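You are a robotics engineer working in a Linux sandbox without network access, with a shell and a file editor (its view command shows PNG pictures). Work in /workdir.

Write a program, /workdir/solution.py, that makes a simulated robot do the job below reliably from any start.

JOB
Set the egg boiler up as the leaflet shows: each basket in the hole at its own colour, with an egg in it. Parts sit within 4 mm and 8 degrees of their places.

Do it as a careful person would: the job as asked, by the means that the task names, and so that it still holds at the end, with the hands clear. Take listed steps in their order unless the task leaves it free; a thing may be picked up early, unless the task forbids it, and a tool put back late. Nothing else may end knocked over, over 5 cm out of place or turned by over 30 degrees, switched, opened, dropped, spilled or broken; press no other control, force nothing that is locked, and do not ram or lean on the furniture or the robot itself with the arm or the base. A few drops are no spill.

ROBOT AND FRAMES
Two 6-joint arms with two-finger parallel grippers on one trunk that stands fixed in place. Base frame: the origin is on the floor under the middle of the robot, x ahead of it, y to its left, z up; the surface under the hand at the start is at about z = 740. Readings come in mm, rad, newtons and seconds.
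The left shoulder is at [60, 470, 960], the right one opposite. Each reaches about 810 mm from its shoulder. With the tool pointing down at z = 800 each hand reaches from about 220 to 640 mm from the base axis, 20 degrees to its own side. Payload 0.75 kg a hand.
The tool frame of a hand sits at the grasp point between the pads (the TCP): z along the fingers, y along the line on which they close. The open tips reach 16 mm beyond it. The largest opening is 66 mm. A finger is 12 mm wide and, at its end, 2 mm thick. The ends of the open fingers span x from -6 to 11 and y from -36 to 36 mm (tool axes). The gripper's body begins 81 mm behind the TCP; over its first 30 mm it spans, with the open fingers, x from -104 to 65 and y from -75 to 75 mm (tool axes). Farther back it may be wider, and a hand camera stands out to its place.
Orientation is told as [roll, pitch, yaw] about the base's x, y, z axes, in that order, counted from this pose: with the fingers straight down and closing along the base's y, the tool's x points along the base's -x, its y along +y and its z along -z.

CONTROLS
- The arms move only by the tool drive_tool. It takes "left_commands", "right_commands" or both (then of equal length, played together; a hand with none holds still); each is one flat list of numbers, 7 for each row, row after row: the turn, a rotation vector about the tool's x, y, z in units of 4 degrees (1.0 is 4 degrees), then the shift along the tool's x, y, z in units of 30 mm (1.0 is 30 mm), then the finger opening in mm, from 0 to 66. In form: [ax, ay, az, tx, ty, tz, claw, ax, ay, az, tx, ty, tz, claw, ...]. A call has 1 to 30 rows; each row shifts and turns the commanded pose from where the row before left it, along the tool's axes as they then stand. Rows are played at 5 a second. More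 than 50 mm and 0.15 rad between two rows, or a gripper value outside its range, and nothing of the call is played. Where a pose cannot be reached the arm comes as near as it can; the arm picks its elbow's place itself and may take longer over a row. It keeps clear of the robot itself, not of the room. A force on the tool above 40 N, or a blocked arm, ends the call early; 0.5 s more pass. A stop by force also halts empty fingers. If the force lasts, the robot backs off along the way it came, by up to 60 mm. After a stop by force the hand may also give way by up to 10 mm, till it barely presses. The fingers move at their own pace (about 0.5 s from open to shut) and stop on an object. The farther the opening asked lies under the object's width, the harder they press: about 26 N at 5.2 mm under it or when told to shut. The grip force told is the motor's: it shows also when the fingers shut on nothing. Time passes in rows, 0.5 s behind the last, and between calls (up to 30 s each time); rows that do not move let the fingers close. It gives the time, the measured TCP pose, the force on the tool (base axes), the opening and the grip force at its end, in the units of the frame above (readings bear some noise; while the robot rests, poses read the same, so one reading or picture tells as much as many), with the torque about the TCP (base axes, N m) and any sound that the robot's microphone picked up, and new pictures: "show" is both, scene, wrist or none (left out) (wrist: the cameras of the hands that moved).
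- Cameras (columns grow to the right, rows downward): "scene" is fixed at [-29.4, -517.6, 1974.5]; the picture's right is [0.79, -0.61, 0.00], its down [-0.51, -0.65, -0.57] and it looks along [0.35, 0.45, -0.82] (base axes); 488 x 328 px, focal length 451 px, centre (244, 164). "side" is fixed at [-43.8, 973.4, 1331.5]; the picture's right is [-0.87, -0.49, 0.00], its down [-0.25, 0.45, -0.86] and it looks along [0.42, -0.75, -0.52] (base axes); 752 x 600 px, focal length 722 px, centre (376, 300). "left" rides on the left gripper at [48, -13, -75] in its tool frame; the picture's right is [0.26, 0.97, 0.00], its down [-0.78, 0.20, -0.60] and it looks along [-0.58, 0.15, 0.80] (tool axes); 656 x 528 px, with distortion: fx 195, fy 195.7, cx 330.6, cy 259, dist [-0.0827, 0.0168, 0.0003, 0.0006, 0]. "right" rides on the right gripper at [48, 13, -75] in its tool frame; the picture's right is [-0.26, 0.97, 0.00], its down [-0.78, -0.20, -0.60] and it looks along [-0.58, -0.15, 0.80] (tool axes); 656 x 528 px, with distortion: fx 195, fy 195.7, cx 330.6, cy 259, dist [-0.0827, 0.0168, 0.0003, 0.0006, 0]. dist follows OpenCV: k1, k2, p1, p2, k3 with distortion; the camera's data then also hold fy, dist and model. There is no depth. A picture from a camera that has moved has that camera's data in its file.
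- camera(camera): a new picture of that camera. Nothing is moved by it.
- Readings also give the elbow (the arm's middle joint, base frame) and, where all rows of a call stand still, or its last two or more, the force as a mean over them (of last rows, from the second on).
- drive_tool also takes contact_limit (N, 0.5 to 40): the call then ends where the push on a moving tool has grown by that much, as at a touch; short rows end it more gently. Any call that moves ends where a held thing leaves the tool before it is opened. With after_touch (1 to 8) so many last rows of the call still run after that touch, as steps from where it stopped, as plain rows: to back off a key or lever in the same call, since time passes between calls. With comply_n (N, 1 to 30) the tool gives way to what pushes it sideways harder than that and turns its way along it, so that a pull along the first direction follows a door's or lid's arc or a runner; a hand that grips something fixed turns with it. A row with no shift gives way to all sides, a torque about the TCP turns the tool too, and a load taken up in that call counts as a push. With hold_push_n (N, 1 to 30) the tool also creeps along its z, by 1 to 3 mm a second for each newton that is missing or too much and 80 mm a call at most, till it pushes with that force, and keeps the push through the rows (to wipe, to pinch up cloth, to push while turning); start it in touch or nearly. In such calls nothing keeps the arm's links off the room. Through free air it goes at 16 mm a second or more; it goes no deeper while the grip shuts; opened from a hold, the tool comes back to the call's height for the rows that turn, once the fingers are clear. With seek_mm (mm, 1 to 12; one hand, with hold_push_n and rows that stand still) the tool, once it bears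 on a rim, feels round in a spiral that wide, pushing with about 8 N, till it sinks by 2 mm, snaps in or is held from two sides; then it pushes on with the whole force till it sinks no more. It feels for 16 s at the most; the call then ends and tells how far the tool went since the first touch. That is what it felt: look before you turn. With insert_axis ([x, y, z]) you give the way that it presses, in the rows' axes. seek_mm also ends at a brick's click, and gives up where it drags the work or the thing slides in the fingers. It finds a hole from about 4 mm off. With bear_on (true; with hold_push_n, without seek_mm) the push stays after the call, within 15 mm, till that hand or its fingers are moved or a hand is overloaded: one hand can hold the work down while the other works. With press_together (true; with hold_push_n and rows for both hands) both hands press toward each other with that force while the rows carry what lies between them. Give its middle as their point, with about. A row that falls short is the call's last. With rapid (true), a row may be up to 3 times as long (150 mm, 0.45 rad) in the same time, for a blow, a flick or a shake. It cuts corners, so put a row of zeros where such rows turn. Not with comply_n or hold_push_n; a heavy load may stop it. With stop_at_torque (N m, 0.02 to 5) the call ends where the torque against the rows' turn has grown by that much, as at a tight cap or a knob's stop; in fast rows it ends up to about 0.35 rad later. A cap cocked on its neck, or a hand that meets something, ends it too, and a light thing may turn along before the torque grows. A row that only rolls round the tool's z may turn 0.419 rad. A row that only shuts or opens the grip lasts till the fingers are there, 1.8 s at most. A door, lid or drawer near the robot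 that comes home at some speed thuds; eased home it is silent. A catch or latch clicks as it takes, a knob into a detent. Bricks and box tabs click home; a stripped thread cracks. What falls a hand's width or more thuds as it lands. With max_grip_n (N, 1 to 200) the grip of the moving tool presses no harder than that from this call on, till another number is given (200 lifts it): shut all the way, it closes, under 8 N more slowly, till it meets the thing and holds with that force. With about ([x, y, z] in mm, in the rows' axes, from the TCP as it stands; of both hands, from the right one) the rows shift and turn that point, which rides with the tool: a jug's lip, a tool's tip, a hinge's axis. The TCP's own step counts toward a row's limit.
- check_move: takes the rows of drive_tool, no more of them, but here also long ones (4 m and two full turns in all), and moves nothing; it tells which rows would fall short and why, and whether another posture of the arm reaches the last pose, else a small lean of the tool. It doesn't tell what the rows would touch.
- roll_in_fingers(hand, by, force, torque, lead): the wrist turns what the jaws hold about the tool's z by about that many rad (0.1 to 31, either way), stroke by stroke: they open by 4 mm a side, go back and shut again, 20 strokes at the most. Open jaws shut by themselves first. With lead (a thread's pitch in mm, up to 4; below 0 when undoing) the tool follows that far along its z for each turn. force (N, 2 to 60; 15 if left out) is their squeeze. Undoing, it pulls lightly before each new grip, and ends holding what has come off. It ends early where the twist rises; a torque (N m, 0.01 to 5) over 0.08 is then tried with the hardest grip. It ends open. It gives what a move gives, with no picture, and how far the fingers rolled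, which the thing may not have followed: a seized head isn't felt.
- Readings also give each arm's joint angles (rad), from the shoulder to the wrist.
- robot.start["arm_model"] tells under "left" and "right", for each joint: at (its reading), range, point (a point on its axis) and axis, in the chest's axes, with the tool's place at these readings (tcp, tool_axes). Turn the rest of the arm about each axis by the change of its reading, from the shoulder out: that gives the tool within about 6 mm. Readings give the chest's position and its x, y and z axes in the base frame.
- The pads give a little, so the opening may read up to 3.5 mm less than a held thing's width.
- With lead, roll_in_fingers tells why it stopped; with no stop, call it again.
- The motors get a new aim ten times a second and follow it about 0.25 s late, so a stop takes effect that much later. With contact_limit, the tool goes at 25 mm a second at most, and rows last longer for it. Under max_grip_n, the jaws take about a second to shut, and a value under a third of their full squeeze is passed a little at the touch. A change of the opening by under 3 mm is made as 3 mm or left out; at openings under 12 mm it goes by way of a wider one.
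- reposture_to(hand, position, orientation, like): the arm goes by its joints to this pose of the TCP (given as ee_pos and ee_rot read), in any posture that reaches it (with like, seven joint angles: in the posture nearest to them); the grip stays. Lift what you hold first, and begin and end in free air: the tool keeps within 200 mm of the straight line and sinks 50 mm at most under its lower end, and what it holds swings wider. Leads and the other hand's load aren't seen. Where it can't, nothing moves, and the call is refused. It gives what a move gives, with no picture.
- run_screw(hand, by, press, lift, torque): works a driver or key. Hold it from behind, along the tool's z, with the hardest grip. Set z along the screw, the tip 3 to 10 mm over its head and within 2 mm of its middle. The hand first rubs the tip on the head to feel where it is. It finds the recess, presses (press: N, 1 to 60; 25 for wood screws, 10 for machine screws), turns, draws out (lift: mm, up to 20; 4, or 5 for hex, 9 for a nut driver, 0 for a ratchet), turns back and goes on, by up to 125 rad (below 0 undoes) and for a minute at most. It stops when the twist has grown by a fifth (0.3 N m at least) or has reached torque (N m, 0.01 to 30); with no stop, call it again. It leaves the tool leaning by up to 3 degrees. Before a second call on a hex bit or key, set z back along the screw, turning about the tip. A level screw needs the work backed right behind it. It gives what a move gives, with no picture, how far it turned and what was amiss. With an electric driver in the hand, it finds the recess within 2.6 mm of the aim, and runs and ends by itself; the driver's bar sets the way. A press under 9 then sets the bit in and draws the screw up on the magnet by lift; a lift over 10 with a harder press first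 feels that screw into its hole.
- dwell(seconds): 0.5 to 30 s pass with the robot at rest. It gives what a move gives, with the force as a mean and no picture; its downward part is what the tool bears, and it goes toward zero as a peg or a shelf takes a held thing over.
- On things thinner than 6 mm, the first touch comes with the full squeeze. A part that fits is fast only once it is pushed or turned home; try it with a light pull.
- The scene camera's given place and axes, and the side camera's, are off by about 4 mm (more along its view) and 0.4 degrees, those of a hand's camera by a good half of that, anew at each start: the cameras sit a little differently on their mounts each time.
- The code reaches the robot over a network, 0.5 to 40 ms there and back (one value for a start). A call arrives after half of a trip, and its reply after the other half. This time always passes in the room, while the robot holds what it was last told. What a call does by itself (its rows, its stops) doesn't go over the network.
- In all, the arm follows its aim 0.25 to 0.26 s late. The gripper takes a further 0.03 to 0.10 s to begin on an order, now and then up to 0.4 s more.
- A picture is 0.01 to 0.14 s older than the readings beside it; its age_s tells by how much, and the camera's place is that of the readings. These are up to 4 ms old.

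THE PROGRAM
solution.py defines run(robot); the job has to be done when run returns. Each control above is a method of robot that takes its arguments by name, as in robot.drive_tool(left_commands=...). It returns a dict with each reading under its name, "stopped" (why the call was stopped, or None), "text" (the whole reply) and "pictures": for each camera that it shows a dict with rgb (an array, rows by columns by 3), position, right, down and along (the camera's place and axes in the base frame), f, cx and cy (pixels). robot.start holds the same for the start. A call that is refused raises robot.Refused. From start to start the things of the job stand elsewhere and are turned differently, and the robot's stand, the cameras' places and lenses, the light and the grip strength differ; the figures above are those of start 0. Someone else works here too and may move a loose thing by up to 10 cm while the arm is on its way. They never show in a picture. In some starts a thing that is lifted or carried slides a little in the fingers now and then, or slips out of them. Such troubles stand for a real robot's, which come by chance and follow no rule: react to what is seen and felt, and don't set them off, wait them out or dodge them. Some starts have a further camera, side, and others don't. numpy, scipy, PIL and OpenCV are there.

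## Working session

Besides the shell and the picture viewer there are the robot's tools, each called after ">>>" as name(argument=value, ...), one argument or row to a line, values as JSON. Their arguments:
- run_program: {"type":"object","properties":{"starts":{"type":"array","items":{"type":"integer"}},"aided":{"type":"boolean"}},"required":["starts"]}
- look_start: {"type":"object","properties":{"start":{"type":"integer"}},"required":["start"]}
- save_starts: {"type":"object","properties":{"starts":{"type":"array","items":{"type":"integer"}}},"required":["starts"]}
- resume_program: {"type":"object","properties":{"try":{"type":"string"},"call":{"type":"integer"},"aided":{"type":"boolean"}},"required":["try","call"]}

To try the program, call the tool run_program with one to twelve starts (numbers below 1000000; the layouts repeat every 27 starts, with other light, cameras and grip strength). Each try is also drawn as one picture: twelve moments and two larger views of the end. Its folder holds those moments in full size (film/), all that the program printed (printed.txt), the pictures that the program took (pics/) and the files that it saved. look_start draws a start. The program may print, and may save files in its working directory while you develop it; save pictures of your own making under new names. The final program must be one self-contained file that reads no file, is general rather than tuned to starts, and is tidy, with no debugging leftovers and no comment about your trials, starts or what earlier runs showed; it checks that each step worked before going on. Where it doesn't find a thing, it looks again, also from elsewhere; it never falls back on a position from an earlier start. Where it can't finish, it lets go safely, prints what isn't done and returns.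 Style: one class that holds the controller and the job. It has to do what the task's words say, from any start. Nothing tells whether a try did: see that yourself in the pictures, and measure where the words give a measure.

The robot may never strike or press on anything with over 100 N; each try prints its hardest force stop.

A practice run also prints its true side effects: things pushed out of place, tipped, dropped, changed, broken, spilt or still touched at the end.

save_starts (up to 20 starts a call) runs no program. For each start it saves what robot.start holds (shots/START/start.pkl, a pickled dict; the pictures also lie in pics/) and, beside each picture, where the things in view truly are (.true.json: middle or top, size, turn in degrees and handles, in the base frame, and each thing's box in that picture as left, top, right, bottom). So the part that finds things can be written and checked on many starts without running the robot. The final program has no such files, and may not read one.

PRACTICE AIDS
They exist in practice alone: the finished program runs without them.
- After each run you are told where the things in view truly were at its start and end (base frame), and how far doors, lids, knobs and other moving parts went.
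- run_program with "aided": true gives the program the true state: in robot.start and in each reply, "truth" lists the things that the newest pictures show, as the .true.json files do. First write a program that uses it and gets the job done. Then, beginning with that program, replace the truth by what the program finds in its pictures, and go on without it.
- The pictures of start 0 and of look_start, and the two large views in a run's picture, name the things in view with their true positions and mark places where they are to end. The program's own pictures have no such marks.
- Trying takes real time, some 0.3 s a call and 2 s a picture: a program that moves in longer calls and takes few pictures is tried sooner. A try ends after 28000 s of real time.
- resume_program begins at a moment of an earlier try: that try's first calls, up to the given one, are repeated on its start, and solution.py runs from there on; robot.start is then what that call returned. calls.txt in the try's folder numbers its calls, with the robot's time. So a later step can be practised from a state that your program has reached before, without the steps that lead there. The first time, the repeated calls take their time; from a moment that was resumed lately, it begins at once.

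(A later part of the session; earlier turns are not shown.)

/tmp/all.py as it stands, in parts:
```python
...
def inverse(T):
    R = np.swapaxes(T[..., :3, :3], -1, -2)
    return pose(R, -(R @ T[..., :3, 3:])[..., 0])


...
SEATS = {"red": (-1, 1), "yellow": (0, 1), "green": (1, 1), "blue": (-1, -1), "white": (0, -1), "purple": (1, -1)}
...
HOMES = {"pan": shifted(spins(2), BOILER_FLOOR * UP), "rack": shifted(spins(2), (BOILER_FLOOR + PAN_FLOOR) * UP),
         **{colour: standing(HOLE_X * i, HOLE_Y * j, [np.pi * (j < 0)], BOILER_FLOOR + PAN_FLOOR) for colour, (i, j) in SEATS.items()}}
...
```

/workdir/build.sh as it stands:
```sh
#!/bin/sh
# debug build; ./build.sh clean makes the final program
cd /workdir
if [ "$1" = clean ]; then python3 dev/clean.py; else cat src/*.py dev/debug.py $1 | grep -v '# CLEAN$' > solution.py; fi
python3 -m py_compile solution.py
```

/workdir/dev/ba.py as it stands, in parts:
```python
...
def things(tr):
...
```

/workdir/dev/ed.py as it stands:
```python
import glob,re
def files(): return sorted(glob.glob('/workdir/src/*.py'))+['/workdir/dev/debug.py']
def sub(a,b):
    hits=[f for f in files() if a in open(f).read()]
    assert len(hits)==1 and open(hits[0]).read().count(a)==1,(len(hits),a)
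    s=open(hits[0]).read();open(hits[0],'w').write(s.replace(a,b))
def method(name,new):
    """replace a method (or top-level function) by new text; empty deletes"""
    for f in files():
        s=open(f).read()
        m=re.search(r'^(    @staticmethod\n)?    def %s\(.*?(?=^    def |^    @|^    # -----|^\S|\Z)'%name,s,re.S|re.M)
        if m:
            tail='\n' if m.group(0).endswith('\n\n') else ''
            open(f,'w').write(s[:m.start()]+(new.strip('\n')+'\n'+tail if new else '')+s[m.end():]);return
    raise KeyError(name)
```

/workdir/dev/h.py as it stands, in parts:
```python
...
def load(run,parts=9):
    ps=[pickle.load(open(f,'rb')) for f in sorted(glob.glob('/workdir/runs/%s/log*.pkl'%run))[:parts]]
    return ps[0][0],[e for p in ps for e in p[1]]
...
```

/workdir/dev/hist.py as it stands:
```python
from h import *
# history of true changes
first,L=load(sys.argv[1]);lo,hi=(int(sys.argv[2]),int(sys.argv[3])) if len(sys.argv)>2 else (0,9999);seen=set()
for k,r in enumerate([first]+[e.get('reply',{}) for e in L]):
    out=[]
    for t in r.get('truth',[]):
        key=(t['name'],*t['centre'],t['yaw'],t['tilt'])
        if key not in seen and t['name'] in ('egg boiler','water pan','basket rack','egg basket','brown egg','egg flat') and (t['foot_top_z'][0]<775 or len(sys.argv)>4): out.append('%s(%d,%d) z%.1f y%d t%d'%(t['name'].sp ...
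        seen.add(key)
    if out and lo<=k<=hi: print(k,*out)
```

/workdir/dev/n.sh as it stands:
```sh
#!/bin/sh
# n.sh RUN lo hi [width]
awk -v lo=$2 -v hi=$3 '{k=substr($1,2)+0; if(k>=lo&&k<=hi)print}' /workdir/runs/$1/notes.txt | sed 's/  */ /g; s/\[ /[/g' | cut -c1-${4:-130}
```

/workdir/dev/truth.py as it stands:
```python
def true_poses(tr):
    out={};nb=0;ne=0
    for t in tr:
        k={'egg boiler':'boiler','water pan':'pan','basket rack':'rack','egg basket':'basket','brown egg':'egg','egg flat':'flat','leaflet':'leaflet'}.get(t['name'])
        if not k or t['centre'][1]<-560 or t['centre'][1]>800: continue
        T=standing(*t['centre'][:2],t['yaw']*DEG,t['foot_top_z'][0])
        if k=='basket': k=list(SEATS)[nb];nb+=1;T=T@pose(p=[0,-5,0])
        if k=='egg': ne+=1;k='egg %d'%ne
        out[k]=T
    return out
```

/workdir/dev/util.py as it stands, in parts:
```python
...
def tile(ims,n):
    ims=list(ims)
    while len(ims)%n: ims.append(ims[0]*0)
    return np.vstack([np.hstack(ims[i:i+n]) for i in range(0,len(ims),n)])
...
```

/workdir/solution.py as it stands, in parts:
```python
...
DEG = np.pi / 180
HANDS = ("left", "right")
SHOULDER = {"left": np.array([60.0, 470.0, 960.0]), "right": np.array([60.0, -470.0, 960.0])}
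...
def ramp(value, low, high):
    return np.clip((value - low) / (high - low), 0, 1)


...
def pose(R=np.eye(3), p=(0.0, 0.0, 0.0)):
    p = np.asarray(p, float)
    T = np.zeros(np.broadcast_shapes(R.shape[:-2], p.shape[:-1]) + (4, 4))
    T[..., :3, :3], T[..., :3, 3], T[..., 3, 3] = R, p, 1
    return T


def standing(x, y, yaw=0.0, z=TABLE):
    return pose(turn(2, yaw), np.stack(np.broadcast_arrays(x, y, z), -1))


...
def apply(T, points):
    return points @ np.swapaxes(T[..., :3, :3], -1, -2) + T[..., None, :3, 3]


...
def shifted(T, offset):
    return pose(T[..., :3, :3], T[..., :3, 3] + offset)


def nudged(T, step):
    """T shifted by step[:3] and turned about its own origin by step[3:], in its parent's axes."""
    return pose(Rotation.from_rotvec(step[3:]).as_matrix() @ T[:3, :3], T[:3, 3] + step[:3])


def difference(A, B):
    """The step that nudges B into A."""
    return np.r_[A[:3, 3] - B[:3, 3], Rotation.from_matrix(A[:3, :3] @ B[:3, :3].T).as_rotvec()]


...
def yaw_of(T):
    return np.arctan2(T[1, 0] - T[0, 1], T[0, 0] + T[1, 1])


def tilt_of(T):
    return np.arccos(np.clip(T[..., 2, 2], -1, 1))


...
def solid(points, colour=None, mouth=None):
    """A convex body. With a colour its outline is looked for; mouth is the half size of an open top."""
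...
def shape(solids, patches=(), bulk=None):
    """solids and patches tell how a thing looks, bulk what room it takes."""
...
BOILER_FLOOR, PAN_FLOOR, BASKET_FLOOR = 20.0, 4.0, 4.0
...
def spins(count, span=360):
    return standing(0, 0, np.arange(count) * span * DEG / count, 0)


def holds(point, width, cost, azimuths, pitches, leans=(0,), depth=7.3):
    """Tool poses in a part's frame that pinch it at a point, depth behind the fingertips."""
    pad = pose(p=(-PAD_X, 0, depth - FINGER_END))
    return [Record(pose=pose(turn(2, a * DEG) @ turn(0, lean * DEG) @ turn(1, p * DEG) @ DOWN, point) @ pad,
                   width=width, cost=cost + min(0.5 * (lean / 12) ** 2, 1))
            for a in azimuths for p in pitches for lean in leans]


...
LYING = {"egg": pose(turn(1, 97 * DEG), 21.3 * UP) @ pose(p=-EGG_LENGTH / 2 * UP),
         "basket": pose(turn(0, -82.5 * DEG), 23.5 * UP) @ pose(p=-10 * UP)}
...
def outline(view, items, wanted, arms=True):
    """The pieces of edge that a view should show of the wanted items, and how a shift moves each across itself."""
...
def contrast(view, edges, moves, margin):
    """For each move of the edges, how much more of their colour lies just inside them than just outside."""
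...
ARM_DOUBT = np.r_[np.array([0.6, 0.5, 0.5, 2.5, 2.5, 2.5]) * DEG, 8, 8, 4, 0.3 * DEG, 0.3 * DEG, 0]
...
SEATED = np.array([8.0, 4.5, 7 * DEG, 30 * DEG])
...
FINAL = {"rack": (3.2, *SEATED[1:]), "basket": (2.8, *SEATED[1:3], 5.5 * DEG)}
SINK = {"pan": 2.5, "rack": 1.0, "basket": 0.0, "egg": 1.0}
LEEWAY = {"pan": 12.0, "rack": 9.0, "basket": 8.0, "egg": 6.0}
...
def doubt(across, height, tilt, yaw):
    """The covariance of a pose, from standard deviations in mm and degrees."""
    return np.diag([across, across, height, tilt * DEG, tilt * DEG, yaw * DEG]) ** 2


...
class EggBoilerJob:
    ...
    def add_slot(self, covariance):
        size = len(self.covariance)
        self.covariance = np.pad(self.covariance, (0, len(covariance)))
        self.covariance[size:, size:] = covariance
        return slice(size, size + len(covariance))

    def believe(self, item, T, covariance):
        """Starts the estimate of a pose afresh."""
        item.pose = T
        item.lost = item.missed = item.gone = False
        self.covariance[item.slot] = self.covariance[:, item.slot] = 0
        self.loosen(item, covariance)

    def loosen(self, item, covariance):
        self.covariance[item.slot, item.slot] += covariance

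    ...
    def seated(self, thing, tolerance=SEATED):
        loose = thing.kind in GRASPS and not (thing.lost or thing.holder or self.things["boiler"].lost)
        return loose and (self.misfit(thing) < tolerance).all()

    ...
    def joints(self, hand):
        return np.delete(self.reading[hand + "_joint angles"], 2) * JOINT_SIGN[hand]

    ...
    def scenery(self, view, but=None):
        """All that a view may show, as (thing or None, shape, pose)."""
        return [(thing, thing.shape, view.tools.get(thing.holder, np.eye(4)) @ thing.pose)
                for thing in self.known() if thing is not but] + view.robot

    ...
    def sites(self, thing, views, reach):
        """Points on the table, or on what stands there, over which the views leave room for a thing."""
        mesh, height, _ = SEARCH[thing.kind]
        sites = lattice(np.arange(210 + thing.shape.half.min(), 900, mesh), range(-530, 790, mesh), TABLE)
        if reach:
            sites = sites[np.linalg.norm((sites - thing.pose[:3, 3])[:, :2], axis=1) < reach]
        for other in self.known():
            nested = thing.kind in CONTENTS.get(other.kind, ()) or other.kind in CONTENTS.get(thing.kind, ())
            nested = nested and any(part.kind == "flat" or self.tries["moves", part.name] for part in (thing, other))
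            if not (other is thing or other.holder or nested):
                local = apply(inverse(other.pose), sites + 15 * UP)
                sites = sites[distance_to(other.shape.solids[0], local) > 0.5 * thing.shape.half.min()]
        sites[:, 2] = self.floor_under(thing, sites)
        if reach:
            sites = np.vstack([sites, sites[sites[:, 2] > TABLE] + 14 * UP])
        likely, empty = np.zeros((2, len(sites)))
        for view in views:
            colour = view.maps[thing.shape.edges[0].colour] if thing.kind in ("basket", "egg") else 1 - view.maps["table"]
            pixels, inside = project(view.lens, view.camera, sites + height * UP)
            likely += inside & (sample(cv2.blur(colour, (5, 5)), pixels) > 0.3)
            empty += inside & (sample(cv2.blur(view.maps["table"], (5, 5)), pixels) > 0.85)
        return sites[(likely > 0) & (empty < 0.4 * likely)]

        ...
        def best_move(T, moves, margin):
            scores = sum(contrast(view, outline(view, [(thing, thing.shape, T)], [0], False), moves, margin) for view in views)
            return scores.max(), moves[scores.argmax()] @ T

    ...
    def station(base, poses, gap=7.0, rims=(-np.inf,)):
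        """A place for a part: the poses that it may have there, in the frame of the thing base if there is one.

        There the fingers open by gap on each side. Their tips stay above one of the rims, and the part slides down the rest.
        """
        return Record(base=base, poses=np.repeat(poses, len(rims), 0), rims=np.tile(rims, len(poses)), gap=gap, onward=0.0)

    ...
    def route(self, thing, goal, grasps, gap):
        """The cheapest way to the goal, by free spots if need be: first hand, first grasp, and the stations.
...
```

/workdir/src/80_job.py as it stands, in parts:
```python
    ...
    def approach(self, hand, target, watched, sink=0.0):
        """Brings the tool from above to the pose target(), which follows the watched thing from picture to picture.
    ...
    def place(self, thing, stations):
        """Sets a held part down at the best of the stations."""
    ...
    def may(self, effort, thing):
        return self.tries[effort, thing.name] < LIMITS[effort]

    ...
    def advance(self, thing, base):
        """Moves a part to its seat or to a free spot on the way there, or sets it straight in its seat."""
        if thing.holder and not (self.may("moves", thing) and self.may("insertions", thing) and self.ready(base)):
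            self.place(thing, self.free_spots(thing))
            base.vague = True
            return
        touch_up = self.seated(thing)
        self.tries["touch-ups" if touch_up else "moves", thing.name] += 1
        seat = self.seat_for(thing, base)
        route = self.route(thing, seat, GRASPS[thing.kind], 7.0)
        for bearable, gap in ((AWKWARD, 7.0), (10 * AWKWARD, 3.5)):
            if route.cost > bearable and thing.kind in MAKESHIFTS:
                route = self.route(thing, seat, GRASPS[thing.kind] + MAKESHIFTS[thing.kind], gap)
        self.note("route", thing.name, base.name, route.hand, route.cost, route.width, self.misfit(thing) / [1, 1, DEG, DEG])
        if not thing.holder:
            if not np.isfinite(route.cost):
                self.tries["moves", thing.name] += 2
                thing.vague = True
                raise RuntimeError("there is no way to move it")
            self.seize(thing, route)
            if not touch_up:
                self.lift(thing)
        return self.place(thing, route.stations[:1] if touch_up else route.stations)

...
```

```bash
cd /workdir && export OMP_NUM_THREADS=1 OPENBLAS_NUM_THREADS=1 && dev/n.sh 023_start183 290 335 170 | grep -v "guess\|look" | cut -c1-130 | head -50; python3 dev/hist.py 023_start183 290 335 | tail -n +2 | cut -c1-130 | head -30
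```

```text
[291 393] hop r z846 err [-0.1 -1. -0.1] [0.3 0.1 0.5] trim [0.1 0.2 0.6]
[292 394] hop r z840 err [-0.8 -0.1 -0.5] [0.5 0.5 0.5] trim [0.8 0.7 0.7]
[294 396] hop r z834 err [0.9 -0.1 1.2] [0.6 0.4 0.4] trim [1.4 0.5 1.2]
[295 397] hop r z829 err [-0.1 0.1 0.2] [0.6 0.4 0.5] trim [0.4 0.5 -0. ]
[296 397] bottom [-0. 0.1 0.7] 0.02 [0.4 0.5 -0. ] [0.4, -0.2, 1.4]
[297 398] width 10.80 33.00 [-0.4 0.2 -0.3 0.5 0.7 0.1]
[299 399] hop r z746 err [1.7 -0.5 1.6] [-0.1 -0.5 0. ] trim [0.4 0.4 0.9]
[300 400] hop r z752 err [-0.3 -0.8 -0.4] [-0.2 0.1 -0.1] trim [-0.4 0.7 -0.5]
[301 402] hop r z764 err [-0.2 -0.4 -0. ] [-0.1 -0. 0.2] trim [-0. 0.9 -0.2]
[303 403] place 1.13 rack [-63.7 -34.2 -0.5] slide 0.00
[308 412] bottom [0.5 4.7 64.8] 16.27 [-0.5 1.1 -2.4] [2.0, 1.3, 0.7]
[308 412] SETBACK it does not go in
[308 412] route blue rack left 0.30 12 [3.3 64.9 1.3 0.8]
[308 412] place 1.09 rack [-63.7 -33.4 -0.6] slide 0.00
[315 422] hop r z786 err [-0.1 0.1 -2.7] [0.4 0. 0.3] trim [0.9 -0.6 -6. ]
[316 424] hop r z777 err [0.2 -1.5 -1.1] [0.1 0.2 -0.1] trim [1.2 -0.2 -3.2]
[318 425] hop r z770 err [-0.6 -1.5 -1. ] [-0.4 0.2 -0.1] trim [0.6 0.6 -2.1]
[319 426] hop r z764 err [0.2 1.7 1.2] [0.5 0.2 0.2] trim [1.1 0.6 -1. ]
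[320 427] hop r z764 err [-0.2 0.8 1.3] [0.2 0.2 0.5] trim [0.7 -0.5 -2.3]
[321 428] hop r z764 err [0.5 0.4 1.2] [0.1 0.1 0.2] trim [1.1 -0.6 -3.6]
[322 429] hop r z764 err [0.8 1.2 0.9] [0.4 0.1 0. ] trim [0.6 -0.6 -4.8]
[323 429] bottom [0.4 -0.4 0.7] 4.44 [0.6 -0.6 -4.8] [2.4, 3.3, 6.1]
[326 431] hop r z856 err [1.7 -0.3 -2. ] [0. -0.4 -0.5] trim [2.8 -0.1 1.1]
[327 432] hop r z862 err [0.4 0.2 0.1] [0. -0.3 -0.5] trim [0.5 0.1 3. ]
[328 434] hop r z874 err [-1.4 -0.9 -1. ] [0.3 -0.3 -0.4] trim [0.2 -0.2 2.7]
[330 436] released blue [450.4 134. 764. ] [3.1 0.2 0.3 2.1] 0.84
[330 436] route red rack left 0.61 12 [3.6 0.3 0.3 3. ]
299 basket(408,-386) z748.0 y93 t1
300 basket(406,-386) z752.0 y93 t0
301 basket(406,-386) z764.0 y94 t0
318 basket(439,130) z769.0 y86 t1
319 basket(516,127) z764.0 y-94 t0 basket(440,132) z764.0 y86 t0
320 basket(439,131) z764.0 y86 t0
321 basket(440,131) z764.0 y86 t0
324 rack(477,67) z764.0 y86 t0 basket(520,126) z764.0 y-95 t0 basket(442,132) z764.0 y85 t0
```

```bash
cd /workdir && ./build.sh clean && cat dev/clean.py && wc -l solution.py && awk 'length>130' solution.py | wc -l && awk 'length>120' solution.py | wc -l && awk 'length>130 {print FNR": "length}' solution.py; grep -n "note\|DEBUG\|CLEAN\|truth\|open(" solution.py; tail -25 solution.py; python3 -m pyflakes solution.py 2>&1 | head
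```

```text
import glob,re
s=''.join(open(f).read() for f in sorted(glob.glob('/workdir/src/*.py')))
lines=[l.replace('  # CLEAN','') for l in s.split('\n') if not re.match(r'\s*self\.note(_hop|_view)?\(',l) and not l.endswith('# DEBUG')]
open('/workdir/solution.py','w').write('\n'.join(lines).rstrip('\n')+'\n\n\ndef run(robot):\n    EggBoilerJob(robot).run()\n')
1687 solution.py
5
37
373: 131
397: 135
731: 131
1000: 143
1075: 139
1545:        """After a setback: notes a load that is gone, and takes the hands up into free air."""
        for hand, arm in self.arms.items():
            if arm.load:
                self.place(arm.load, self.free_spots(arm.load))
            self.park(hand)

    def persist(self, stage, attempts):
        """Does a stage of the job, and takes it up again after each setback."""
        for _ in range(attempts):
            try:
                self.recover()
                return stage()
            except (RuntimeError, ValueError, self.robot.Refused) as setback:
                print(f"Setback: {setback}")

    def run(self):
        self.persist(self.prepare, 3)
        self.persist(self.work, 60)
        self.persist(self.finish, 5)
        for thing, base in self.steps():
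            if thing.missed or not self.seated(thing, ASKED):
                print(f"Not done: {thing.name} is not in its place in {base.name}.")


def run(robot):
    EggBoilerJob(robot).run()
python3.13: No module named pyflakes
```

```bash
cd /workdir && cat src/30_image.py
```

```text
# ------------------------------------------------------------------ pictures

TABLE_RGB = np.array([136.0, 156.0, 132.0])
HUES = {"red": (2, 11, 0.45), "egg": (30, 9, 0.28), "yellow": (52, 8, 0.47), "green": (128, 20, 0.42),
        "blue": (220, 16, 0.4), "purple": (268, 18, 0.3)}
ROUNDS = ((1.0, 0.2), (0.3, 0.05), (0.05, 0.01))
ARM_RADIUS = 48.0


def project(lens, camera, points):
    """Pixel places of points, and whether each lies in the picture."""
    local = (points - camera[:3, 3]) @ camera[:3, :3]
    depth = np.maximum(local[..., 2], 1.0)
    x, y = local[..., 0] / depth, local[..., 1] / depth
    k1, k2, p1, p2, k3 = lens.dist
    r2 = x * x + y * y
    gain = 1 + r2 * (k1 + r2 * (k2 + r2 * k3))
    u = lens.fx * (x * gain + 2 * p1 * x * y + p2 * (r2 + 2 * x * x)) + lens.cx - 0.5
    v = lens.fy * (y * gain + p1 * (r2 + 2 * y * y) + 2 * p2 * x * y) + lens.cy - 0.5
    return np.stack([u, v], -1), (local[..., 2] > 10) & (u > 3) & (u < lens.width - 4) & (v > 3) & (v < lens.height - 4)


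def sample(image, pixels):
    flat = np.clip(pixels, -1e3, 1e4).astype(np.float32).reshape(-1, 2)
    grid = np.pad(flat, ((0, 1024 - len(flat) % 1024), (0, 0))).reshape(-1, 1024, 2)
    values = cv2.remap(image, grid, None, cv2.INTER_LINEAR, borderMode=cv2.BORDER_REPLICATE)
    return values.reshape((-1,) + image.shape[2:])[:len(flat)].reshape(pixels.shape[:-1] + image.shape[2:])


def colour_maps(rgb):
    """For each colour, how much each pixel of a white-balanced picture looks like it (0 to 1)."""
    hue, saturation, value = cv2.split(cv2.cvtColor(rgb, cv2.COLOR_RGB2HSV))

    def tinted(centre, width, least):
        off = np.abs((hue - centre + 180) % 360 - 180)
        return ramp(off, width + 6, width) * ramp(saturation, least * 0.7, least * 1.1) * ramp(value, 15, 35)

    maps = {name: tinted(*spec) for name, spec in HUES.items()}
    red, green, blue = cv2.split(rgb)
    maps["table"] = ramp(np.maximum(red, blue) / (green + 1), 0.95, 0.905) * ramp(saturation, 0.45, 0.33) * ramp(value, 40, 70)
    plain = ramp(saturation, 0.4, 0.28) * (1 - maps["table"])
    maps["steel"] = plain * ramp(value, 25, 50)
    maps["white"] = plain * ramp(value, 70, 110)
    maps["paper"] = maps["white"] * ramp(blue - red, 10, 2) * ramp(saturation, 0.2, 0.15)
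    maps["black"] = np.maximum(ramp(value, 60, 40), plain * ramp(value, 125, 85))
    return maps


def hidden_by(body, T, eye, points, margin):
    """Which points a convex body at pose T, grown by margin, hides from the eye."""
    start = (eye - T[:3, 3]) @ T[:3, :3]
    rays = (points - eye) @ T[:3, :3]
    length = np.linalg.norm(rays, axis=1)
    rays = rays / length[:, None]
    ahead = body.centre - start
    along = np.clip(rays @ ahead, 0, length)
    near = np.linalg.norm(ahead - rays * along[:, None], axis=1) < np.linalg.norm(body.half) + margin
    hidden = np.zeros(len(points), bool)
    if near.any():
        rays, length = rays[near], length[near]
        slope = rays @ body.planes[:, :3].T + 1e-12
        reach = (margin - body.planes[:, :3] @ start - body.planes[:, 3]) / slope
        enter = np.where(slope < 0, reach, 0).max(1)
        leave = np.where(slope > 0, reach, np.inf).min(1)
        blocked = (enter < leave) & (enter < length - 1)
        if body.mouth:
            entry = start + rays * enter[:, None] - body.centre
            through_mouth = (entry[:, 2] > body.half[2] + margin - 0.01) & (np.abs(entry[:, :2]) < body.mouth).all(1)
            blocked &= ~(through_mouth & (leave > length - 2))
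        hidden[near] = blocked
    return hidden


def showing(edges, T, eye):
    """Which pieces of an edge set are turned so that they make an edge for the eye."""
    local = np.r_[(eye - T[:3, 3]) @ T[:3, :3], 1.0]
    return (edges.face_a @ local > 0) != (edges.face_b @ local > 0)


def edge_candidates(view, edges, reach, keep=4):
    """Offsets along the edges' normals at which the picture has an edge, and how well each suits."""
    pixels, normals, colours = edges.pixels, edges.normals, edges.colours
    steps = np.arange(-reach - 2, reach + 2.25, 0.5)
    line = pixels[:, None] + normals[:, None] * steps[:, None]
    aside = normals[:, None, ::-1] * [1, -1]
    profile = sum(sample(view.tone, line + k * aside) for k in (-1, 0, 1)) / 3
    slope = np.linalg.norm(profile[:, 2:] - profile[:, :-2], axis=2)
    own = np.zeros(line.shape[:2])
    for colour in set(colours):
        own[colours == colour] = sample(view.maps[colour], line[colours == colour])
    before, here, after = slope[:, 2:-4], slope[:, 3:-3], slope[:, 4:-2]
    quality = ((here >= before) & (here > after)) * here ** 2 / (here ** 2 + 0.4 ** 2)
    quality *= (0.15 + 0.85 * own[:, :-8]) * (1 - 0.7 * own[:, 8:])
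    offset = steps[4:-4] + 0.25 * np.clip((after - before) / np.maximum(2 * here - before - after, 1e-6), -1, 1)
    best = np.argsort(-quality, axis=1)[:, :keep]
    return np.take_along_axis(offset, best, 1), np.take_along_axis(quality, best, 1)


def in_sight(view, items, points, owners, arm_radius):
    """Which points are hidden neither by the items nor by an arm. owners index into items."""
    eye = view.camera[:3, 3]
    rays, length = unit(points - eye), np.linalg.norm(points - eye, axis=1)
    balls = view.arm_points - eye
    along = rays @ balls.T
    free = ~(((balls ** 2).sum(1) - along ** 2 < arm_radius ** 2) & (along > 0) & (along < length[:, None])).any(1)
    for k, (_, look, T) in enumerate(items):
        for body in look.solids:
            for chosen, margin in ((free & (owners != k), 1.5), (free & (owners == k), -0.3)):
                if chosen.any():
                    free[chosen] = ~hidden_by(body, T, eye, points[chosen], margin)
    return free


def outline(view, items, wanted, arms=True):
    """The pieces of edge that a view should show of the wanted items, and how a shift moves each across itself."""
    parts = []
    for k in wanted:
        _, look, T = items[k]
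        for edges in look.edges:
            on = showing(edges, T, view.camera[:3, 3])
            parts.append((apply(T, edges.middle[on]), edges.span[on] @ T[:3, :3].T, edges.outward[on] @ T[:3, :3].T,
                          np.full(on.sum(), k), np.full(on.sum(), edges.colour), np.full(on.sum(), edges.telling)))
    columns = [np.concatenate(column) for column in zip(*parts)]
    keep = project(view.lens, view.camera, columns[0])[1]
    keep[keep] = in_sight(view, items, columns[0][keep], columns[3][keep], ARM_RADIUS * arms)
    points, spans, outward, owners, colours, telling = (column[keep] for column in columns)
    pixels = project(view.lens, view.camera, points)[0]
    slopes = np.stack([project(view.lens, view.camera, points + 0.01 * axis)[0] - pixels for axis in np.eye(3)], -1) / 0.01
    tangents = np.einsum("nij,nj->ni", slopes, spans)
    normals = unit(tangents)[:, ::-1] * [1, -1]
    normals *= np.sign(np.einsum("ni,nij,nj->n", normals, slopes, outward))[:, None]
    return Record(points=points, pixels=pixels, normals=normals, colours=colours, owners=owners, telling=telling,
                  pulls=np.einsum("ni,nij->nj", normals, slopes),
                  weights=np.minimum(1, np.linalg.norm(tangents, axis=1) / 5))


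def search_reach(rows, prior, share):
    """How many pixels to either side an edge may lie."""
    return int(np.clip(2.5 * share * np.sqrt(((rows @ prior) * rows).sum(1).max(initial=0)), 4, 28))


def align(rows, weights, offsets, quality, prior, moved, shares):
    """One round of a robust fit of edges that have several candidates each.

    rows tell how the state moves each edge; it has already moved from its prior mean by moved.
    Gives the further step, the new covariance and how well each edge was found.
    """
    spread = np.sqrt(np.maximum(((rows @ prior) * rows).sum(1), 0))
    step = np.zeros_like(moved)
    for share in np.geomspace(*shares, 7):
        blur = np.hypot(np.minimum(share * spread, 15), 1.0 + share)
        votes = quality * np.exp(-0.5 * ((offsets - (rows @ step)[:, None]) / blur[:, None]) ** 2)
        found = votes.sum(1) / (votes.sum(1) + 0.15)
        measured = (votes * offsets).sum(1) / (votes.sum(1) + 1e-12) + rows @ moved
        weighted = rows.T * (found * weights / blur ** 2)
        posterior = np.linalg.solve(np.eye(len(prior)) + prior @ (weighted @ rows), prior)
        step = posterior @ (weighted @ measured) - moved
    votes = (quality * np.exp(-0.5 * (offsets - (rows @ step)[:, None]) ** 2)).sum(1)
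    return step, (posterior + posterior.T) / 2, votes / (votes + 0.15)


def agreement(found, weights, telling):
    """How well a thing's edges were found, from 0 to about 0.85. Its handle or marks have to agree as well."""
    whole = weights @ found / (weights.sum() + 1e-9)
    return min(whole, 0.1 + ((weights * telling) @ found + whole) / (weights @ telling + 1))


def sharpness(view, edges, moves):
    """For each move of the edges, how much the picture changes across them, whatever its colours."""
    score = np.zeros(len(moves))
    for point, normal, weight in zip(edges.points, edges.normals, edges.weights):
        pixels = project(view.lens, view.camera, spot(moves, point))[0]
        step = np.linalg.norm(sample(view.tone, pixels + normal) - sample(view.tone, pixels - normal), axis=1)
        score += weight * step / (step + 1.5)
    return score


def contrast(view, edges, moves, margin):
    """For each move of the edges, how much more of their colour lies just inside them than just outside."""
    score = np.zeros(len(moves))
    for colour in set(edges.colours):
        own = np.flatnonzero(edges.colours == colour)
        some = own[::len(own) // 40 + 1]
        weights = edges.weights[some] * edges.weights[own].sum() / edges.weights[some].sum()
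        for side in (-1, 1):
            points = edges.points[some] + side * margin * unit(edges.pulls[some])
            pixels, inside = project(view.lens, view.camera, apply(moves, points))
            score -= side * ((sample(view.maps[colour], pixels) - 0.5) * inside) @ weights
    return score
```

```bash
cd /workdir/dev && export OMP_NUM_THREADS=1 OPENBLAS_NUM_THREADS=1 && cat > fb.py <<'EOF'
from h import *
# believed final misfits of the eggs (boiler frame / own basket)
for d in sorted(glob.glob('/workdir/runs/023_*')+glob.glob('/workdir/runs/019_*')):
    fs=sorted(glob.glob(d+'/log*.pkl'))
    if not fs: continue
    L=[e for f in fs[-2:] for e in pickle.load(open(f,'rb'))[1]]
    B=[e for e in L if 'belief' in e][-1]['belief'];out=[];own=[];bk=[]
    for n,T in B.items():
        if n.startswith('egg'):
            p=(inverse(B['boiler'])@T)[:2,3];out.append(np.linalg.norm(HOMES['egg'][:,:2,3]-p,axis=1).min())
            own.append(min(np.linalg.norm((B[c]-T)[:2,3]) for c in SEATS if c in B))
    print(d[-12:],np.sort(out).round(1),np.sort(own).round(1))
EOF
python3 fb.py
```

```text
019_start162 [1.4 1.6 1.6 1.8 1.9 2.2] [0.3 0.3 0.7 0.9 1.  1.1]
019_start163 [0.4 0.4 0.7 0.8 1.3 1.9] [0.1 0.5 0.6 0.7 0.9 1.4]
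019_start164 [0.2 1.6 1.6 1.9 2.  2.4] [0.4 0.6 0.7 0.7 0.9 1.2]
019_start165 [0.7 1.1 1.4 1.7 1.7 2.6] [0.6 1.  1.  1.1 1.1 1.2]
019_start166 [  0.7   1.3   1.7 145.7 146.8 208.3] [  0.6   0.8   0.8 145.2 145.8 208.2]
019_start168 [0.9 1.  1.2 1.4 1.6 2.6] [0.  0.7 0.8 0.8 0.9 1.2]
019_start169 [  1.8   6.8  14.3 120.5 198.7 263.2] [  0.9   9.7  14.6 120.5 195.9 261.6]
019_start170 [0.1 0.5 0.6 1.1 1.3 1.4] [0.4 0.5 0.5 0.6 0.8 1.2]
019_start171 [0.1 0.3 0.4 0.4 1.5 1.6] [0.1 0.4 0.5 0.7 1.  1. ]
019_start172 [  0.1   0.5   0.9   1.2   2.1 165.4] [  0.5   0.6   0.6   0.8   0.9 165.2]
019_start173 [0.5 0.8 1.4 2.2 2.6 2.8] [0.6 0.6 0.6 0.7 1.  1.1]
023_start166 [0.6 1.2 1.5 1.7 1.8 1.9] [0.4 0.6 0.9 1.  1.  1.1]
023_start167 [0.5 0.6 0.7 0.7 0.8 2. ] [0.3 0.4 0.5 0.9 1.1 1.1]
023_start169 [0.9 1.3 1.5 1.5 1.7 2. ] [0.5 1.1 1.1 1.1 1.2 1.4]
023_start174 [0.8 1.1 1.2 1.8 1.9 2.2] [0.5 0.7 0.8 0.8 0.9 0.9]
023_start175 [0.3 0.6 1.1 1.4 1.5 1.6] [0.3 0.6 0.7 0.9 1.1 1.3]
023_start176 [0.2 0.8 0.9 1.3 1.4 2.9] [0.5 0.6 0.7 0.7 0.9 0.9]
023_start179 [1.2 1.9 1.9 2.1 2.5 2.7] [0.3 0.4 0.6 0.6 0.8 1.1]
023_start180 [0.1 0.6 0.6 0.7 1.  2.1] [0.2 0.6 0.7 0.9 1.  1.3]
023_start183 [0.6 0.8 1.2 1.7 1.8 2.2] [0.1 0.7 0.8 0.8 0.9 1.3]
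023_start186 [0.1 0.7 0.9 0.9 1.5 2. ] [0.3 0.4 0.7 0.9 1.  1.1]
023_start187 [0.5 0.5 0.9 1.3 1.4 1.7] [0.3 0.4 0.7 0.7 0.8 1.2]
023_start188 [0.5 0.7 0.9 1.2 1.3 1.8] [0.4 0.5 0.5 0.6 0.7 0.8]
```

```bash
cd /workdir && grep -n '.\{121,\}' src/*.py | grep -v "self.note" | cut -c1-190
```

```text
src/20_shapes.py:13:            corners.append([x + sx * (hx - radius) + radius * np.cos(a), y + sy * (hy - radius) + radius * np.sin(a), z])
src/20_shapes.py:145:        solid(np.array([[x, y, z] for x, z in ((-104, -126), (-94, -103), (-55, -120), (-20, -125), (-20, -150), (-65, -150))
src/25_grasps.py:26:    "pan": [grasp for side in (-1, 1) for grasp in holds((0, side * 71.5, 63), 3, 0, (0, 180), range(-45, 46, 5), depth=15)],
src/25_grasps.py:27:    "rack": holds((0, 0, 81), 12, 0, (0, 180), range(-45, 46, 15)) + holds((0, 0, 81), 36, 1, (90, 270), range(-45, 46, 15)),
src/25_grasps.py:28:    "basket": holds((0, 29, 89), 12, 0, (0, 180), range(-60, 61, 10)) + holds((0, 29, 89), 22, 0.5, (90, 270), range(-60, 61, 10)),
src/25_grasps.py:34:               + holds((0, 0, 16), 50, 3, (50, 70, 90, 110, 130, 230, 250, 270, 290, 310), range(-130, 131, 10), depth=6)),
src/25_grasps.py:38:            + [grasp for lean in (15, 30, 50, 75) for grasp in egg_holds(1.5, 6, 0.5, range(0, 360, 12), (-lean, lean))]),
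src/25_grasps.py:52:         **{colour: standing(HOLE_X * i, HOLE_Y * j, [np.pi * (j < 0)], BOILER_FLOOR + PAN_FLOOR) for colour, (i, j) in SEATS.items()}}
src/30_image.py:40:    maps["table"] = ramp(np.maximum(red, blue) / (green + 1), 0.95, 0.905) * ramp(saturation, 0.45, 0.33) * ramp(value, 40, 70)
src/30_image.py:128:    slopes = np.stack([project(view.lens, view.camera, points + 0.01 * axis)[0] - pixels for axis in np.eye(3)], -1) / 0.01
src/50_belief.py:42:            self.arms[hand] = Record(slot=self.add_slot(np.diag(ARM_DOUBT) ** 2), error=np.zeros(12), load=None, opening=66.0,
src/50_belief.py:57:                                       source=None, grips=[], missed=False, vague=False, gone=False, shown=0.0, match=0.0)
src/50_belief.py:133:        return standing(*T[:2, 3], yaw_of(T), floor) if abs(T[2, 3] - floor) < within and tilt_of(T) < 1.6 * within * DEG else None
src/50_belief.py:166:            self.loosen(arm, np.diag(0.015 * ARM_DOUBT) ** 2 + share * block_diag(np.zeros((6, 6)), doubt(1, 0.3, 0.03, 0.07)))
src/50_belief.py:206:        """A posture within the joints' range for the tool pose T. The tool leans rather than straighten the elbow further."""
src/50_belief.py:304:            step, self.covariance, found = align(rows, edges.weights * trust[edges.owners], *candidates, prior, moved, shares)
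src/50_belief.py:325:                edges = outline(view, [(thing, thing.shape, parent @ shifted(T, offset))] + self.scenery(view, thing), [0])
src/50_belief.py:327:                rows = np.c_[pulls, np.cross(apply(inverse(parent), edges.points) - T[:3, 3], pulls), np.kron(own, pulls)]
src/55_find.py:25:            self.arms[hand].error[3:6] += errors[(contrast(view, edges, moves, 7) - 300 * (errors ** 2).sum(1)).argmax()]
src/55_find.py:45:            colour = view.maps[thing.shape.edges[0].colour] if thing.kind in ("basket", "egg") else 1 - view.maps["table"]
src/55_find.py:59:            scores = sum(contrast(view, outline(view, [(thing, thing.shape, T)], [0], False), moves, margin) for view in views)
src/55_find.py:66:            ranked += [best_move(shifted(rest, here.mean(0)), pose(p=here - here.mean(0)), 0.65 * mesh) for rest in rests]
src/55_find.py:68:            if score > 1 and len(chosen) < count and all(np.abs(difference(T, other) / ([25] * 3 + [0.35] * 3)).max() > 1 for other in chosen):
src/55_find.py:71:        return [best_move(T, standing(T[0, 3] + mesh * x, T[1, 3] + mesh * y, 10 * DEG * yaw, T[2, 3]) @ pose(p=-T[:3, 3]),
src/55_find.py:122:        """Brings the belief up to date with a fresh picture, and searches it for those of the sought that are missing."""
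src/55_find.py:145:        """Looks at a point with the nearest free hand, from another side than the earlier views. Gives all the views."""
src/55_find.py:146:        hand = min((hand for hand in HANDS if not self.arms[hand].load), key=lambda hand: np.linalg.norm(point - SHOULDER[hand]))
src/55_find.py:148:        aims = [aim for share in (1, 1.5, 2) for aim in holds((0, 0, 0), 52, 3 * share, (0,), range(-60, 61, 15), depth=-share * distance)]
src/70_plan.py:5:        loose = [thing for thing in self.things.values() if thing is not but and thing.pose is not None and not thing.holder]
src/70_plan.py:19:        There the fingers open by gap on each side. Their tips stay above one of the rims, and the part slides down the rest.
src/70_plan.py:21:        return Record(base=base, poses=np.repeat(poses, len(rims), 0), rims=np.tile(rims, len(poses)), gap=gap, onward=0.0)
src/70_plan.py:36:        cost = np.where((margin > 0) & (lean < 63 * DEG), lean ** 2 + strain + np.maximum(tools[..., 2, 0] - 0.2, 0), np.inf)
src/70_plan.py:59:            rests.append((spins(24)[:, None] @ LYING[thing.kind] @ spins(2 if thing.kind == "egg" else 1)).reshape(-1, 4, 4))
src/80_job.py:108:        self.believe(thing, nudged(pad, off * [1, 0, 1, 0, 1, 0]) @ inverse(route.grasp @ pad), doubt(0.5, 0.3, 0.4, 0.4))
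src/80_job.py:153:        if self.approach(hand, target, station.base, SINK[thing.kind]) > LEEWAY[thing.kind] * (1 if station.base else 2):
src/80_job.py:188:        spare = [egg for egg in self.things.values() if egg.kind == "egg" and not any(egg is other for other in laid.values())]
src/80_job.py:209:            if self.seated(thing) and not self.seated(thing, FINAL.get(thing.kind, SEATED)) and self.may("touch-ups", thing):
```

```bash
cd /workdir && ./build.sh clean && cp solution.py /tmp/before.py && cat > /tmp/e.py <<'EOF'
import sys; sys.path.insert(0,'/workdir/dev')
from ed import *
def brk(a,b,n): sub(a+' '+b, a+'\n'+' '*n+b)
brk('radius * np.cos(a),','y + sy * (hy - radius)',28)
sub('''        solid(np.array([[x, y, z] for x, z in ((-104, -126), (-94, -103), (-55, -120), (-20, -125), (-20, -150), (-65, -150))
''','''        solid(np.array([[x, y, z]
                        for x, z in ((-104, -126), (-94, -103), (-55, -120), (-20, -125), (-20, -150), (-65, -150))
''')
brk('"pan": [grasp for side in (-1, 1)','for grasp in holds((0, side',12)
sub('''"rack": holds((0, 0, 81), 12, 0, (0, 180), range(-45, 46, 15)) + holds((0, 0, 81), 36, 1, (90, 270), range(-45, 46, 15)),''',
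'''"rack": (holds((0, 0, 81), 12, 0, (0, 180), range(-45, 46, 15))
             + holds((0, 0, 81), 36, 1, (90, 270), range(-45, 46, 15))),''')
sub('''"basket": holds((0, 29, 89), 12, 0, (0, 180), range(-60, 61, 10)) + holds((0, 29, 89), 22, 0.5, (90, 270), range(-60, 61, 10)),''',
'''"basket": (holds((0, 29, 89), 12, 0, (0, 180), range(-60, 61, 10))
               + holds((0, 29, 89), 22, 0.5, (90, 270), range(-60, 61, 10))),''')
brk('(50, 70, 90, 110, 130, 230, 250, 270, 290, 310),','range(-130',23)
brk('for lean in (15, 30, 50, 75)','for grasp in',15)
brk('BOILER_FLOOR + PAN_FLOOR)','for colour, (i, j) in SEATS.items()}}',12)
sub('''= ramp(np.maximum(red, blue) / (green + 1), 0.95, 0.905) * ramp(saturation, 0.45, 0.33) * ramp(value, 40, 70)''',
'''= (ramp(np.maximum(red, blue) / (green + 1), 0.95, 0.905)
                     * ramp(saturation, 0.45, 0.33) * ramp(value, 40, 70))''')
brk('points + 0.01 * axis)[0] - pixels','for axis',23)
sub('''            self.arms[hand] = Record(slot=self.add_slot(np.diag(ARM_DOUBT) ** 2), error=np.zeros(12), load=None, opening=66.0,
                                     goal=self.joints(hand), pictured=self.joints(hand), aim=None, anchored=False,
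                                     drag=np.zeros(6), trim=np.zeros(6))''',
'''            self.arms[hand] = Record(slot=self.add_slot(np.diag(ARM_DOUBT) ** 2), error=np.zeros(12), load=None,
                                     opening=66.0, goal=self.joints(hand), pictured=self.joints(hand), aim=None,
                                     anchored=False, drag=np.zeros(6), trim=np.zeros(6))''')
brk('gone=False,','shown=0.0',39)
sub('''        return standing(*T[:2, 3], yaw_of(T), floor) if abs(T[2, 3] - floor) < within and tilt_of(T) < 1.6 * within * DEG else None''',
'''        near = abs(T[2, 3] - floor) < within and tilt_of(T) < 1.6 * within * DEG
        return standing(*T[:2, 3], yaw_of(T), floor) if near else None''')
sub('''            self.loosen(arm, np.diag(0.015 * ARM_DOUBT) ** 2 + share * block_diag(np.zeros((6, 6)), doubt(1, 0.3, 0.03, 0.07)))''',
'''            drift = block_diag(np.zeros((6, 6)), doubt(1, 0.3, 0.03, 0.07))
            self.loosen(arm, np.diag(0.015 * ARM_DOUBT) ** 2 + share * drift)''')
sub('''for the tool pose T. The tool leans rather than straighten the elbow further."""''','''for the tool pose T.

        The tool leans rather than straighten the elbow further.
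        """''')
brk('edges.weights * trust[edges.owners], *candidates,','prior, moved',49)
sub('''                edges = outline(view, [(thing, thing.shape, parent @ shifted(T, offset))] + self.scenery(view, thing), [0])''',
'''                items = [(thing, thing.shape, parent @ shifted(T, offset))] + self.scenery(view, thing)
                edges = outline(view, items, [0])''')
sub('''                rows = np.c_[pulls, np.cross(apply(inverse(parent), edges.points) - T[:3, 3], pulls), np.kron(own, pulls)]''',
'''                levers = apply(inverse(parent), edges.points) - T[:3, 3]
                rows = np.c_[pulls, np.cross(levers, pulls), np.kron(own, pulls)]''')
sub('''            self.arms[hand].error[3:6] += errors[(contrast(view, edges, moves, 7) - 300 * (errors ** 2).sum(1)).argmax()]''',
'''            scores = contrast(view, edges, moves, 7) - 300 * (errors ** 2).sum(1)
            self.arms[hand].error[3:6] += errors[scores.argmax()]''')
sub('''        likely, empty = np.zeros((2, len(sites)))
        for view in views:
            colour = view.maps[thing.shape.edges[0].colour] if thing.kind in ("basket", "egg") else 1 - view.maps["table"]''',
'''        likely, empty = np.zeros((2, len(sites)))
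        plain = thing.kind in ("basket", "egg")
        for view in views:
            colour = view.maps[thing.shape.edges[0].colour] if plain else 1 - view.maps["table"]''')
brk('[0], False), moves, margin)','for view in views)',25)
brk('pose(p=here - here.mean(0)), 0.65 * mesh)','for rest in rests]',23)
sub('''            if score > 1 and len(chosen) < count and all(np.abs(difference(T, other) / ([25] * 3 + [0.35] * 3)).max() > 1 for other in chosen):
                chosen.append(T)''','''            apart = (np.abs(difference(T, other) / ([25] * 3 + [0.35] * 3)).max() > 1 for other in chosen)
            if score > 1 and len(chosen) < count and all(apart):
                chosen.append(T)''')
sub('''        return [best_move(T, standing(T[0, 3] + mesh * x, T[1, 3] + mesh * y, 10 * DEG * yaw, T[2, 3]) @ pose(p=-T[:3, 3]),
                          2 + 0.12 * mesh)[1] for T in chosen]''','''        return [best_move(T, standing(T[0, 3] + mesh * x, T[1, 3] + mesh * y, 10 * DEG * yaw, T[2, 3])
                          @ pose(p=-T[:3, 3]), 2 + 0.12 * mesh)[1] for T in chosen]''')
sub('''"""Brings the belief up to date with a fresh picture, and searches it for those of the sought that are missing."""''',
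'''"""Brings the belief up to date with a fresh picture, and searches it for sought things that are missing."""''')
sub('''"""Looks at a point with the nearest free hand, from another side than the earlier views. Gives all the views."""
        hand = min((hand for hand in HANDS if not self.arms[hand].load), key=lambda hand: np.linalg.norm(point - SHOULDER[hand]))''',
'''"""Looks at a point with the nearest free hand, from another side than the earlier views. Gives all views."""
        hand = min((hand for hand in HANDS if not self.arms[hand].load),
                   key=lambda hand: np.linalg.norm(point - SHOULDER[hand]))''')
brk('aims = [aim for share in (1, 1.5, 2)','for aim in',16)
brk('loose = [thing for thing in self.things.values()','if thing is not but',17)
sub('''There the fingers open by gap on each side. Their tips stay above one of the rims, and the part slides down the rest.''',
'''There the fingers open by gap on each side. Their tips stay above one of the rims, and the part slides down
        the rest.''')
brk('rims=np.tile(rims, len(poses)),','gap=gap',22)
brk('(margin > 0) & (lean < 63 * DEG),','lean ** 2',24)
sub('''            rests.append((spins(24)[:, None] @ LYING[thing.kind] @ spins(2 if thing.kind == "egg" else 1)).reshape(-1, 4, 4))''',
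'''            rolls = spins(2 if thing.kind == "egg" else 1)
            rests.append((spins(24)[:, None] @ LYING[thing.kind] @ rolls).reshape(-1, 4, 4))''')
sub('''        self.believe(thing, nudged(pad, off * [1, 0, 1, 0, 1, 0]) @ inverse(route.grasp @ pad), doubt(0.5, 0.3, 0.4, 0.4))''',
'''        centred = nudged(pad, off * [1, 0, 1, 0, 1, 0]) @ inverse(route.grasp @ pad)
        self.believe(thing, centred, doubt(0.5, 0.3, 0.4, 0.4))''')
sub('''        if self.approach(hand, target, station.base, SINK[thing.kind]) > LEEWAY[thing.kind] * (1 if station.base else 2):''',
'''        height = self.approach(hand, target, station.base, SINK[thing.kind])
        if height > LEEWAY[thing.kind] * (1 if station.base else 2):''')
brk('spare = [egg for egg in self.things.values()','if egg.kind',17)
sub('''            if self.seated(thing) and not self.seated(thing, FINAL.get(thing.kind, SEATED)) and self.may("touch-ups", thing):''',
'''            askew = self.seated(thing) and not self.seated(thing, FINAL.get(thing.kind, SEATED))
            if askew and self.may("touch-ups", thing):''')
sub('''        return self.place(thing, route.stations[:1]''','''        self.place(thing, route.stations[:1]''')
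EOF
python3 /tmp/e.py && head -c 200 src/80_job.py | head -2 && sed -i '1i\\' src/80_job.py && ./build.sh clean && awk 'length>120' solution.py | wc -l && python3 - <<'EOF'
import ast,difflib
a,b=[ast.unparse(ast.parse(open(f).read())).split('\n') for f in('/tmp/before.py','/workdir/solution.py')]
for l in difflib.unified_diff(a,b,n=0,lineterm=''):
    if l[0] in '+-': print(l[0],l[1:].strip()[:140])
EOF
grep -n -B2 -A2 "^# -----\|^    # -----" solution.py | grep -v "^--" | cut -c1-70
```

```text
    # -------------------------------------------------------------- handling

0
- --
+ ++
- return standing(*T[:2, 3], yaw_of(T), floor) if abs(T[2, 3] - floor) < within and tilt_of(T) < 1.6 * within * DEG else None
+ near = abs(T[2, 3] - floor) < within and tilt_of(T) < 1.6 * within * DEG
+ return standing(*T[:2, 3], yaw_of(T), floor) if near else None
- self.loosen(arm, np.diag(0.015 * ARM_DOUBT) ** 2 + share * block_diag(np.zeros((6, 6)), doubt(1, 0.3, 0.03, 0.07)))
+ drift = block_diag(np.zeros((6, 6)), doubt(1, 0.3, 0.03, 0.07))
+ self.loosen(arm, np.diag(0.015 * ARM_DOUBT) ** 2 + share * drift)
- """A posture within the joints' range for the tool pose T. The tool leans rather than straighten the elbow further."""
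+ """A posture within the joints' range for the tool pose T.
+ 
+ The tool leans rather than straighten the elbow further.
+ """
- edges = outline(view, [(thing, thing.shape, parent @ shifted(T, offset))] + self.scenery(view, thing), [0])
+ items = [(thing, thing.shape, parent @ shifted(T, offset))] + self.scenery(view, thing)
+ edges = outline(view, items, [0])
- rows = np.c_[pulls, np.cross(apply(inverse(parent), edges.points) - T[:3, 3], pulls), np.kron(own, pulls)]
+ levers = apply(inverse(parent), edges.points) - T[:3, 3]
+ rows = np.c_[pulls, np.cross(levers, pulls), np.kron(own, pulls)]
- self.arms[hand].error[3:6] += errors[(contrast(view, edges, moves, 7) - 300 * (errors ** 2).sum(1)).argmax()]
+ scores = contrast(view, edges, moves, 7) - 300 * (errors ** 2).sum(1)
+ self.arms[hand].error[3:6] += errors[scores.argmax()]
+ plain = thing.kind in ('basket', 'egg')
- colour = view.maps[thing.shape.edges[0].colour] if thing.kind in ('basket', 'egg') else 1 - view.maps['table']
+ colour = view.maps[thing.shape.edges[0].colour] if plain else 1 - view.maps['table']
- if score > 1 and len(chosen) < count and all((np.abs(difference(T, other) / ([25] * 3 + [0.35] * 3)).max() > 1 for other in chosen)):
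+ apart = (np.abs(difference(T, other) / ([25] * 3 + [0.35] * 3)).max() > 1 for other in chosen)
+ if score > 1 and len(chosen) < count and all(apart):
- """Brings the belief up to date with a fresh picture, and searches it for those of the sought that are missing."""
+ """Brings the belief up to date with a fresh picture, and searches it for sought things that are missing."""
- """Looks at a point with the nearest free hand, from another side than the earlier views. Gives all the views."""
+ """Looks at a point with the nearest free hand, from another side than the earlier views. Gives all views."""
- There the fingers open by gap on each side. Their tips stay above one of the rims, and the part slides down the rest.
+ There the fingers open by gap on each side. Their tips stay above one of the rims, and the part slides down
+ the rest.
- rests.append((spins(24)[:, None] @ LYING[thing.kind] @ spins(2 if thing.kind == 'egg' else 1)).reshape(-1, 4, 4))
+ rolls = spins(2 if thing.kind == 'egg' else 1)
+ rests.append((spins(24)[:, None] @ LYING[thing.kind] @ rolls).reshape(-1, 4, 4))
- self.believe(thing, nudged(pad, off * [1, 0, 1, 0, 1, 0]) @ inverse(route.grasp @ pad), doubt(0.5, 0.3, 0.4, 0.4))
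+ centred = nudged(pad, off * [1, 0, 1, 0, 1, 0]) @ inverse(route.grasp @ pad)
+ self.believe(thing, centred, doubt(0.5, 0.3, 0.4, 0.4))
- if self.approach(hand, target, station.base, SINK[thing.kind]) > LEEWAY[thing.kind] * (1 if station.base else 2):
+ height = self.approach(hand, target, station.base, SINK[thing.kind])
+ if height > LEEWAY[thing.kind] * (1 if station.base else 2):
- if self.seated(thing) and (not self.seated(thing, FINAL.get(thing.kind, SEATED))) and self.may('touch-ups', thing):
+ askew = self.seated(thing) and (not self.seated(thing, FINAL.get(thing.kind, SEATED)))
+ if askew and self.may('touch-ups', thing):
- return self.place(thing, route.stations[:1] if touch_up else route.stations)
+ self.place(thing, route.stations[:1] if touch_up else route.stations)
26-
27-
28:# -----------------------------------------------------------------
29-
30-def unit(v):
158-
159-
160:# ----------------------------------------------------------------
161-
162-def ring(radius, z, x=0.0, y=0.0, n=32):
346-
347-
348:# ----------------------------------------------------------------
349-
350-def spins(count, span=360):
414-
415-
416:# ----------------------------------------------------------------
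417-
418-TABLE_RGB = np.array([136.0, 156.0, 132.0])
607-
608-
609:# ----------------------------------------------------------------
610-
611-ARM_DOUBT = np.r_[np.array([0.6, 0.5, 0.5, 2.5, 2.5, 2.5]) * DEG, 
666-                                       shown=0.0, match=0.0)
667-
668:    # ------------------------------------------------------------
669-
670-    def add_slot(self, covariance):
834-        return load.pose[:3, 3] if load else PINCH
835-
836:    # ------------------------------------------------------------
837-
838-    def picture(self, name):
952-
953-
954:    # ------------------------------------------------------------
955-
956-    def calibrate(self, hand):
1179-        self.believe(egg, best.pose, ADRIFT)
1180-
1181:    # -----------------------------------------------------------
1182-
1183-    def command_for(self, hand, q):
1284-
1285-
1286:    # -----------------------------------------------------------
1287-
1288-    def obstacles(self, but=None):
1422-        return best[1]
1423-
1424:    # -----------------------------------------------------------
1425-
1426-    def watch(self, hand, thing, strictly=True):
1586-                self.withdraw(hand)
1587-
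1588:    # -----------------------------------------------------------
1589-
1590-    def seat_for(self, thing, base):
```

```bash
cd /workdir && python3 - <<'EOF'
for f in ('src/50_belief.py','src/60_motion.py'):
    s=open(f).read();open(f,'w').write(s.rstrip('\n')+'\n')
EOF
./build.sh clean && grep -c "" solution.py && awk 'length>120' solution.py | wc -l && grep -n "self.note\|DEBUG\|CLEAN\|truth\|open(\|pickle" solution.py; python3 - <<'EOF'
import ast,re
s=open('/workdir/solution.py').read();t=ast.parse(s)
names=[n.name for n in ast.walk(t) if isinstance(n,ast.FunctionDef)]+[x.id for n in t.body if isinstance(n,ast.Assign) for g in n.targets for x in ast.walk(g) if isinstance(x,ast.Name)]
print('unused',[n for n in names if len(re.findall(r'\b%s\b'%n,s))<2], 'triple blank' , '\n\n\n    ' in s)
EOF
rm -rf old/src_v8 && cp -r src old/src_v8 && cp solution.py old/solution_v8_clean.py; md5sum solution.py
```

```text
1721
0
unused ['__init__'] triple blank False
30dd693d8142c578edc21d4bc97aa476  solution.py
```

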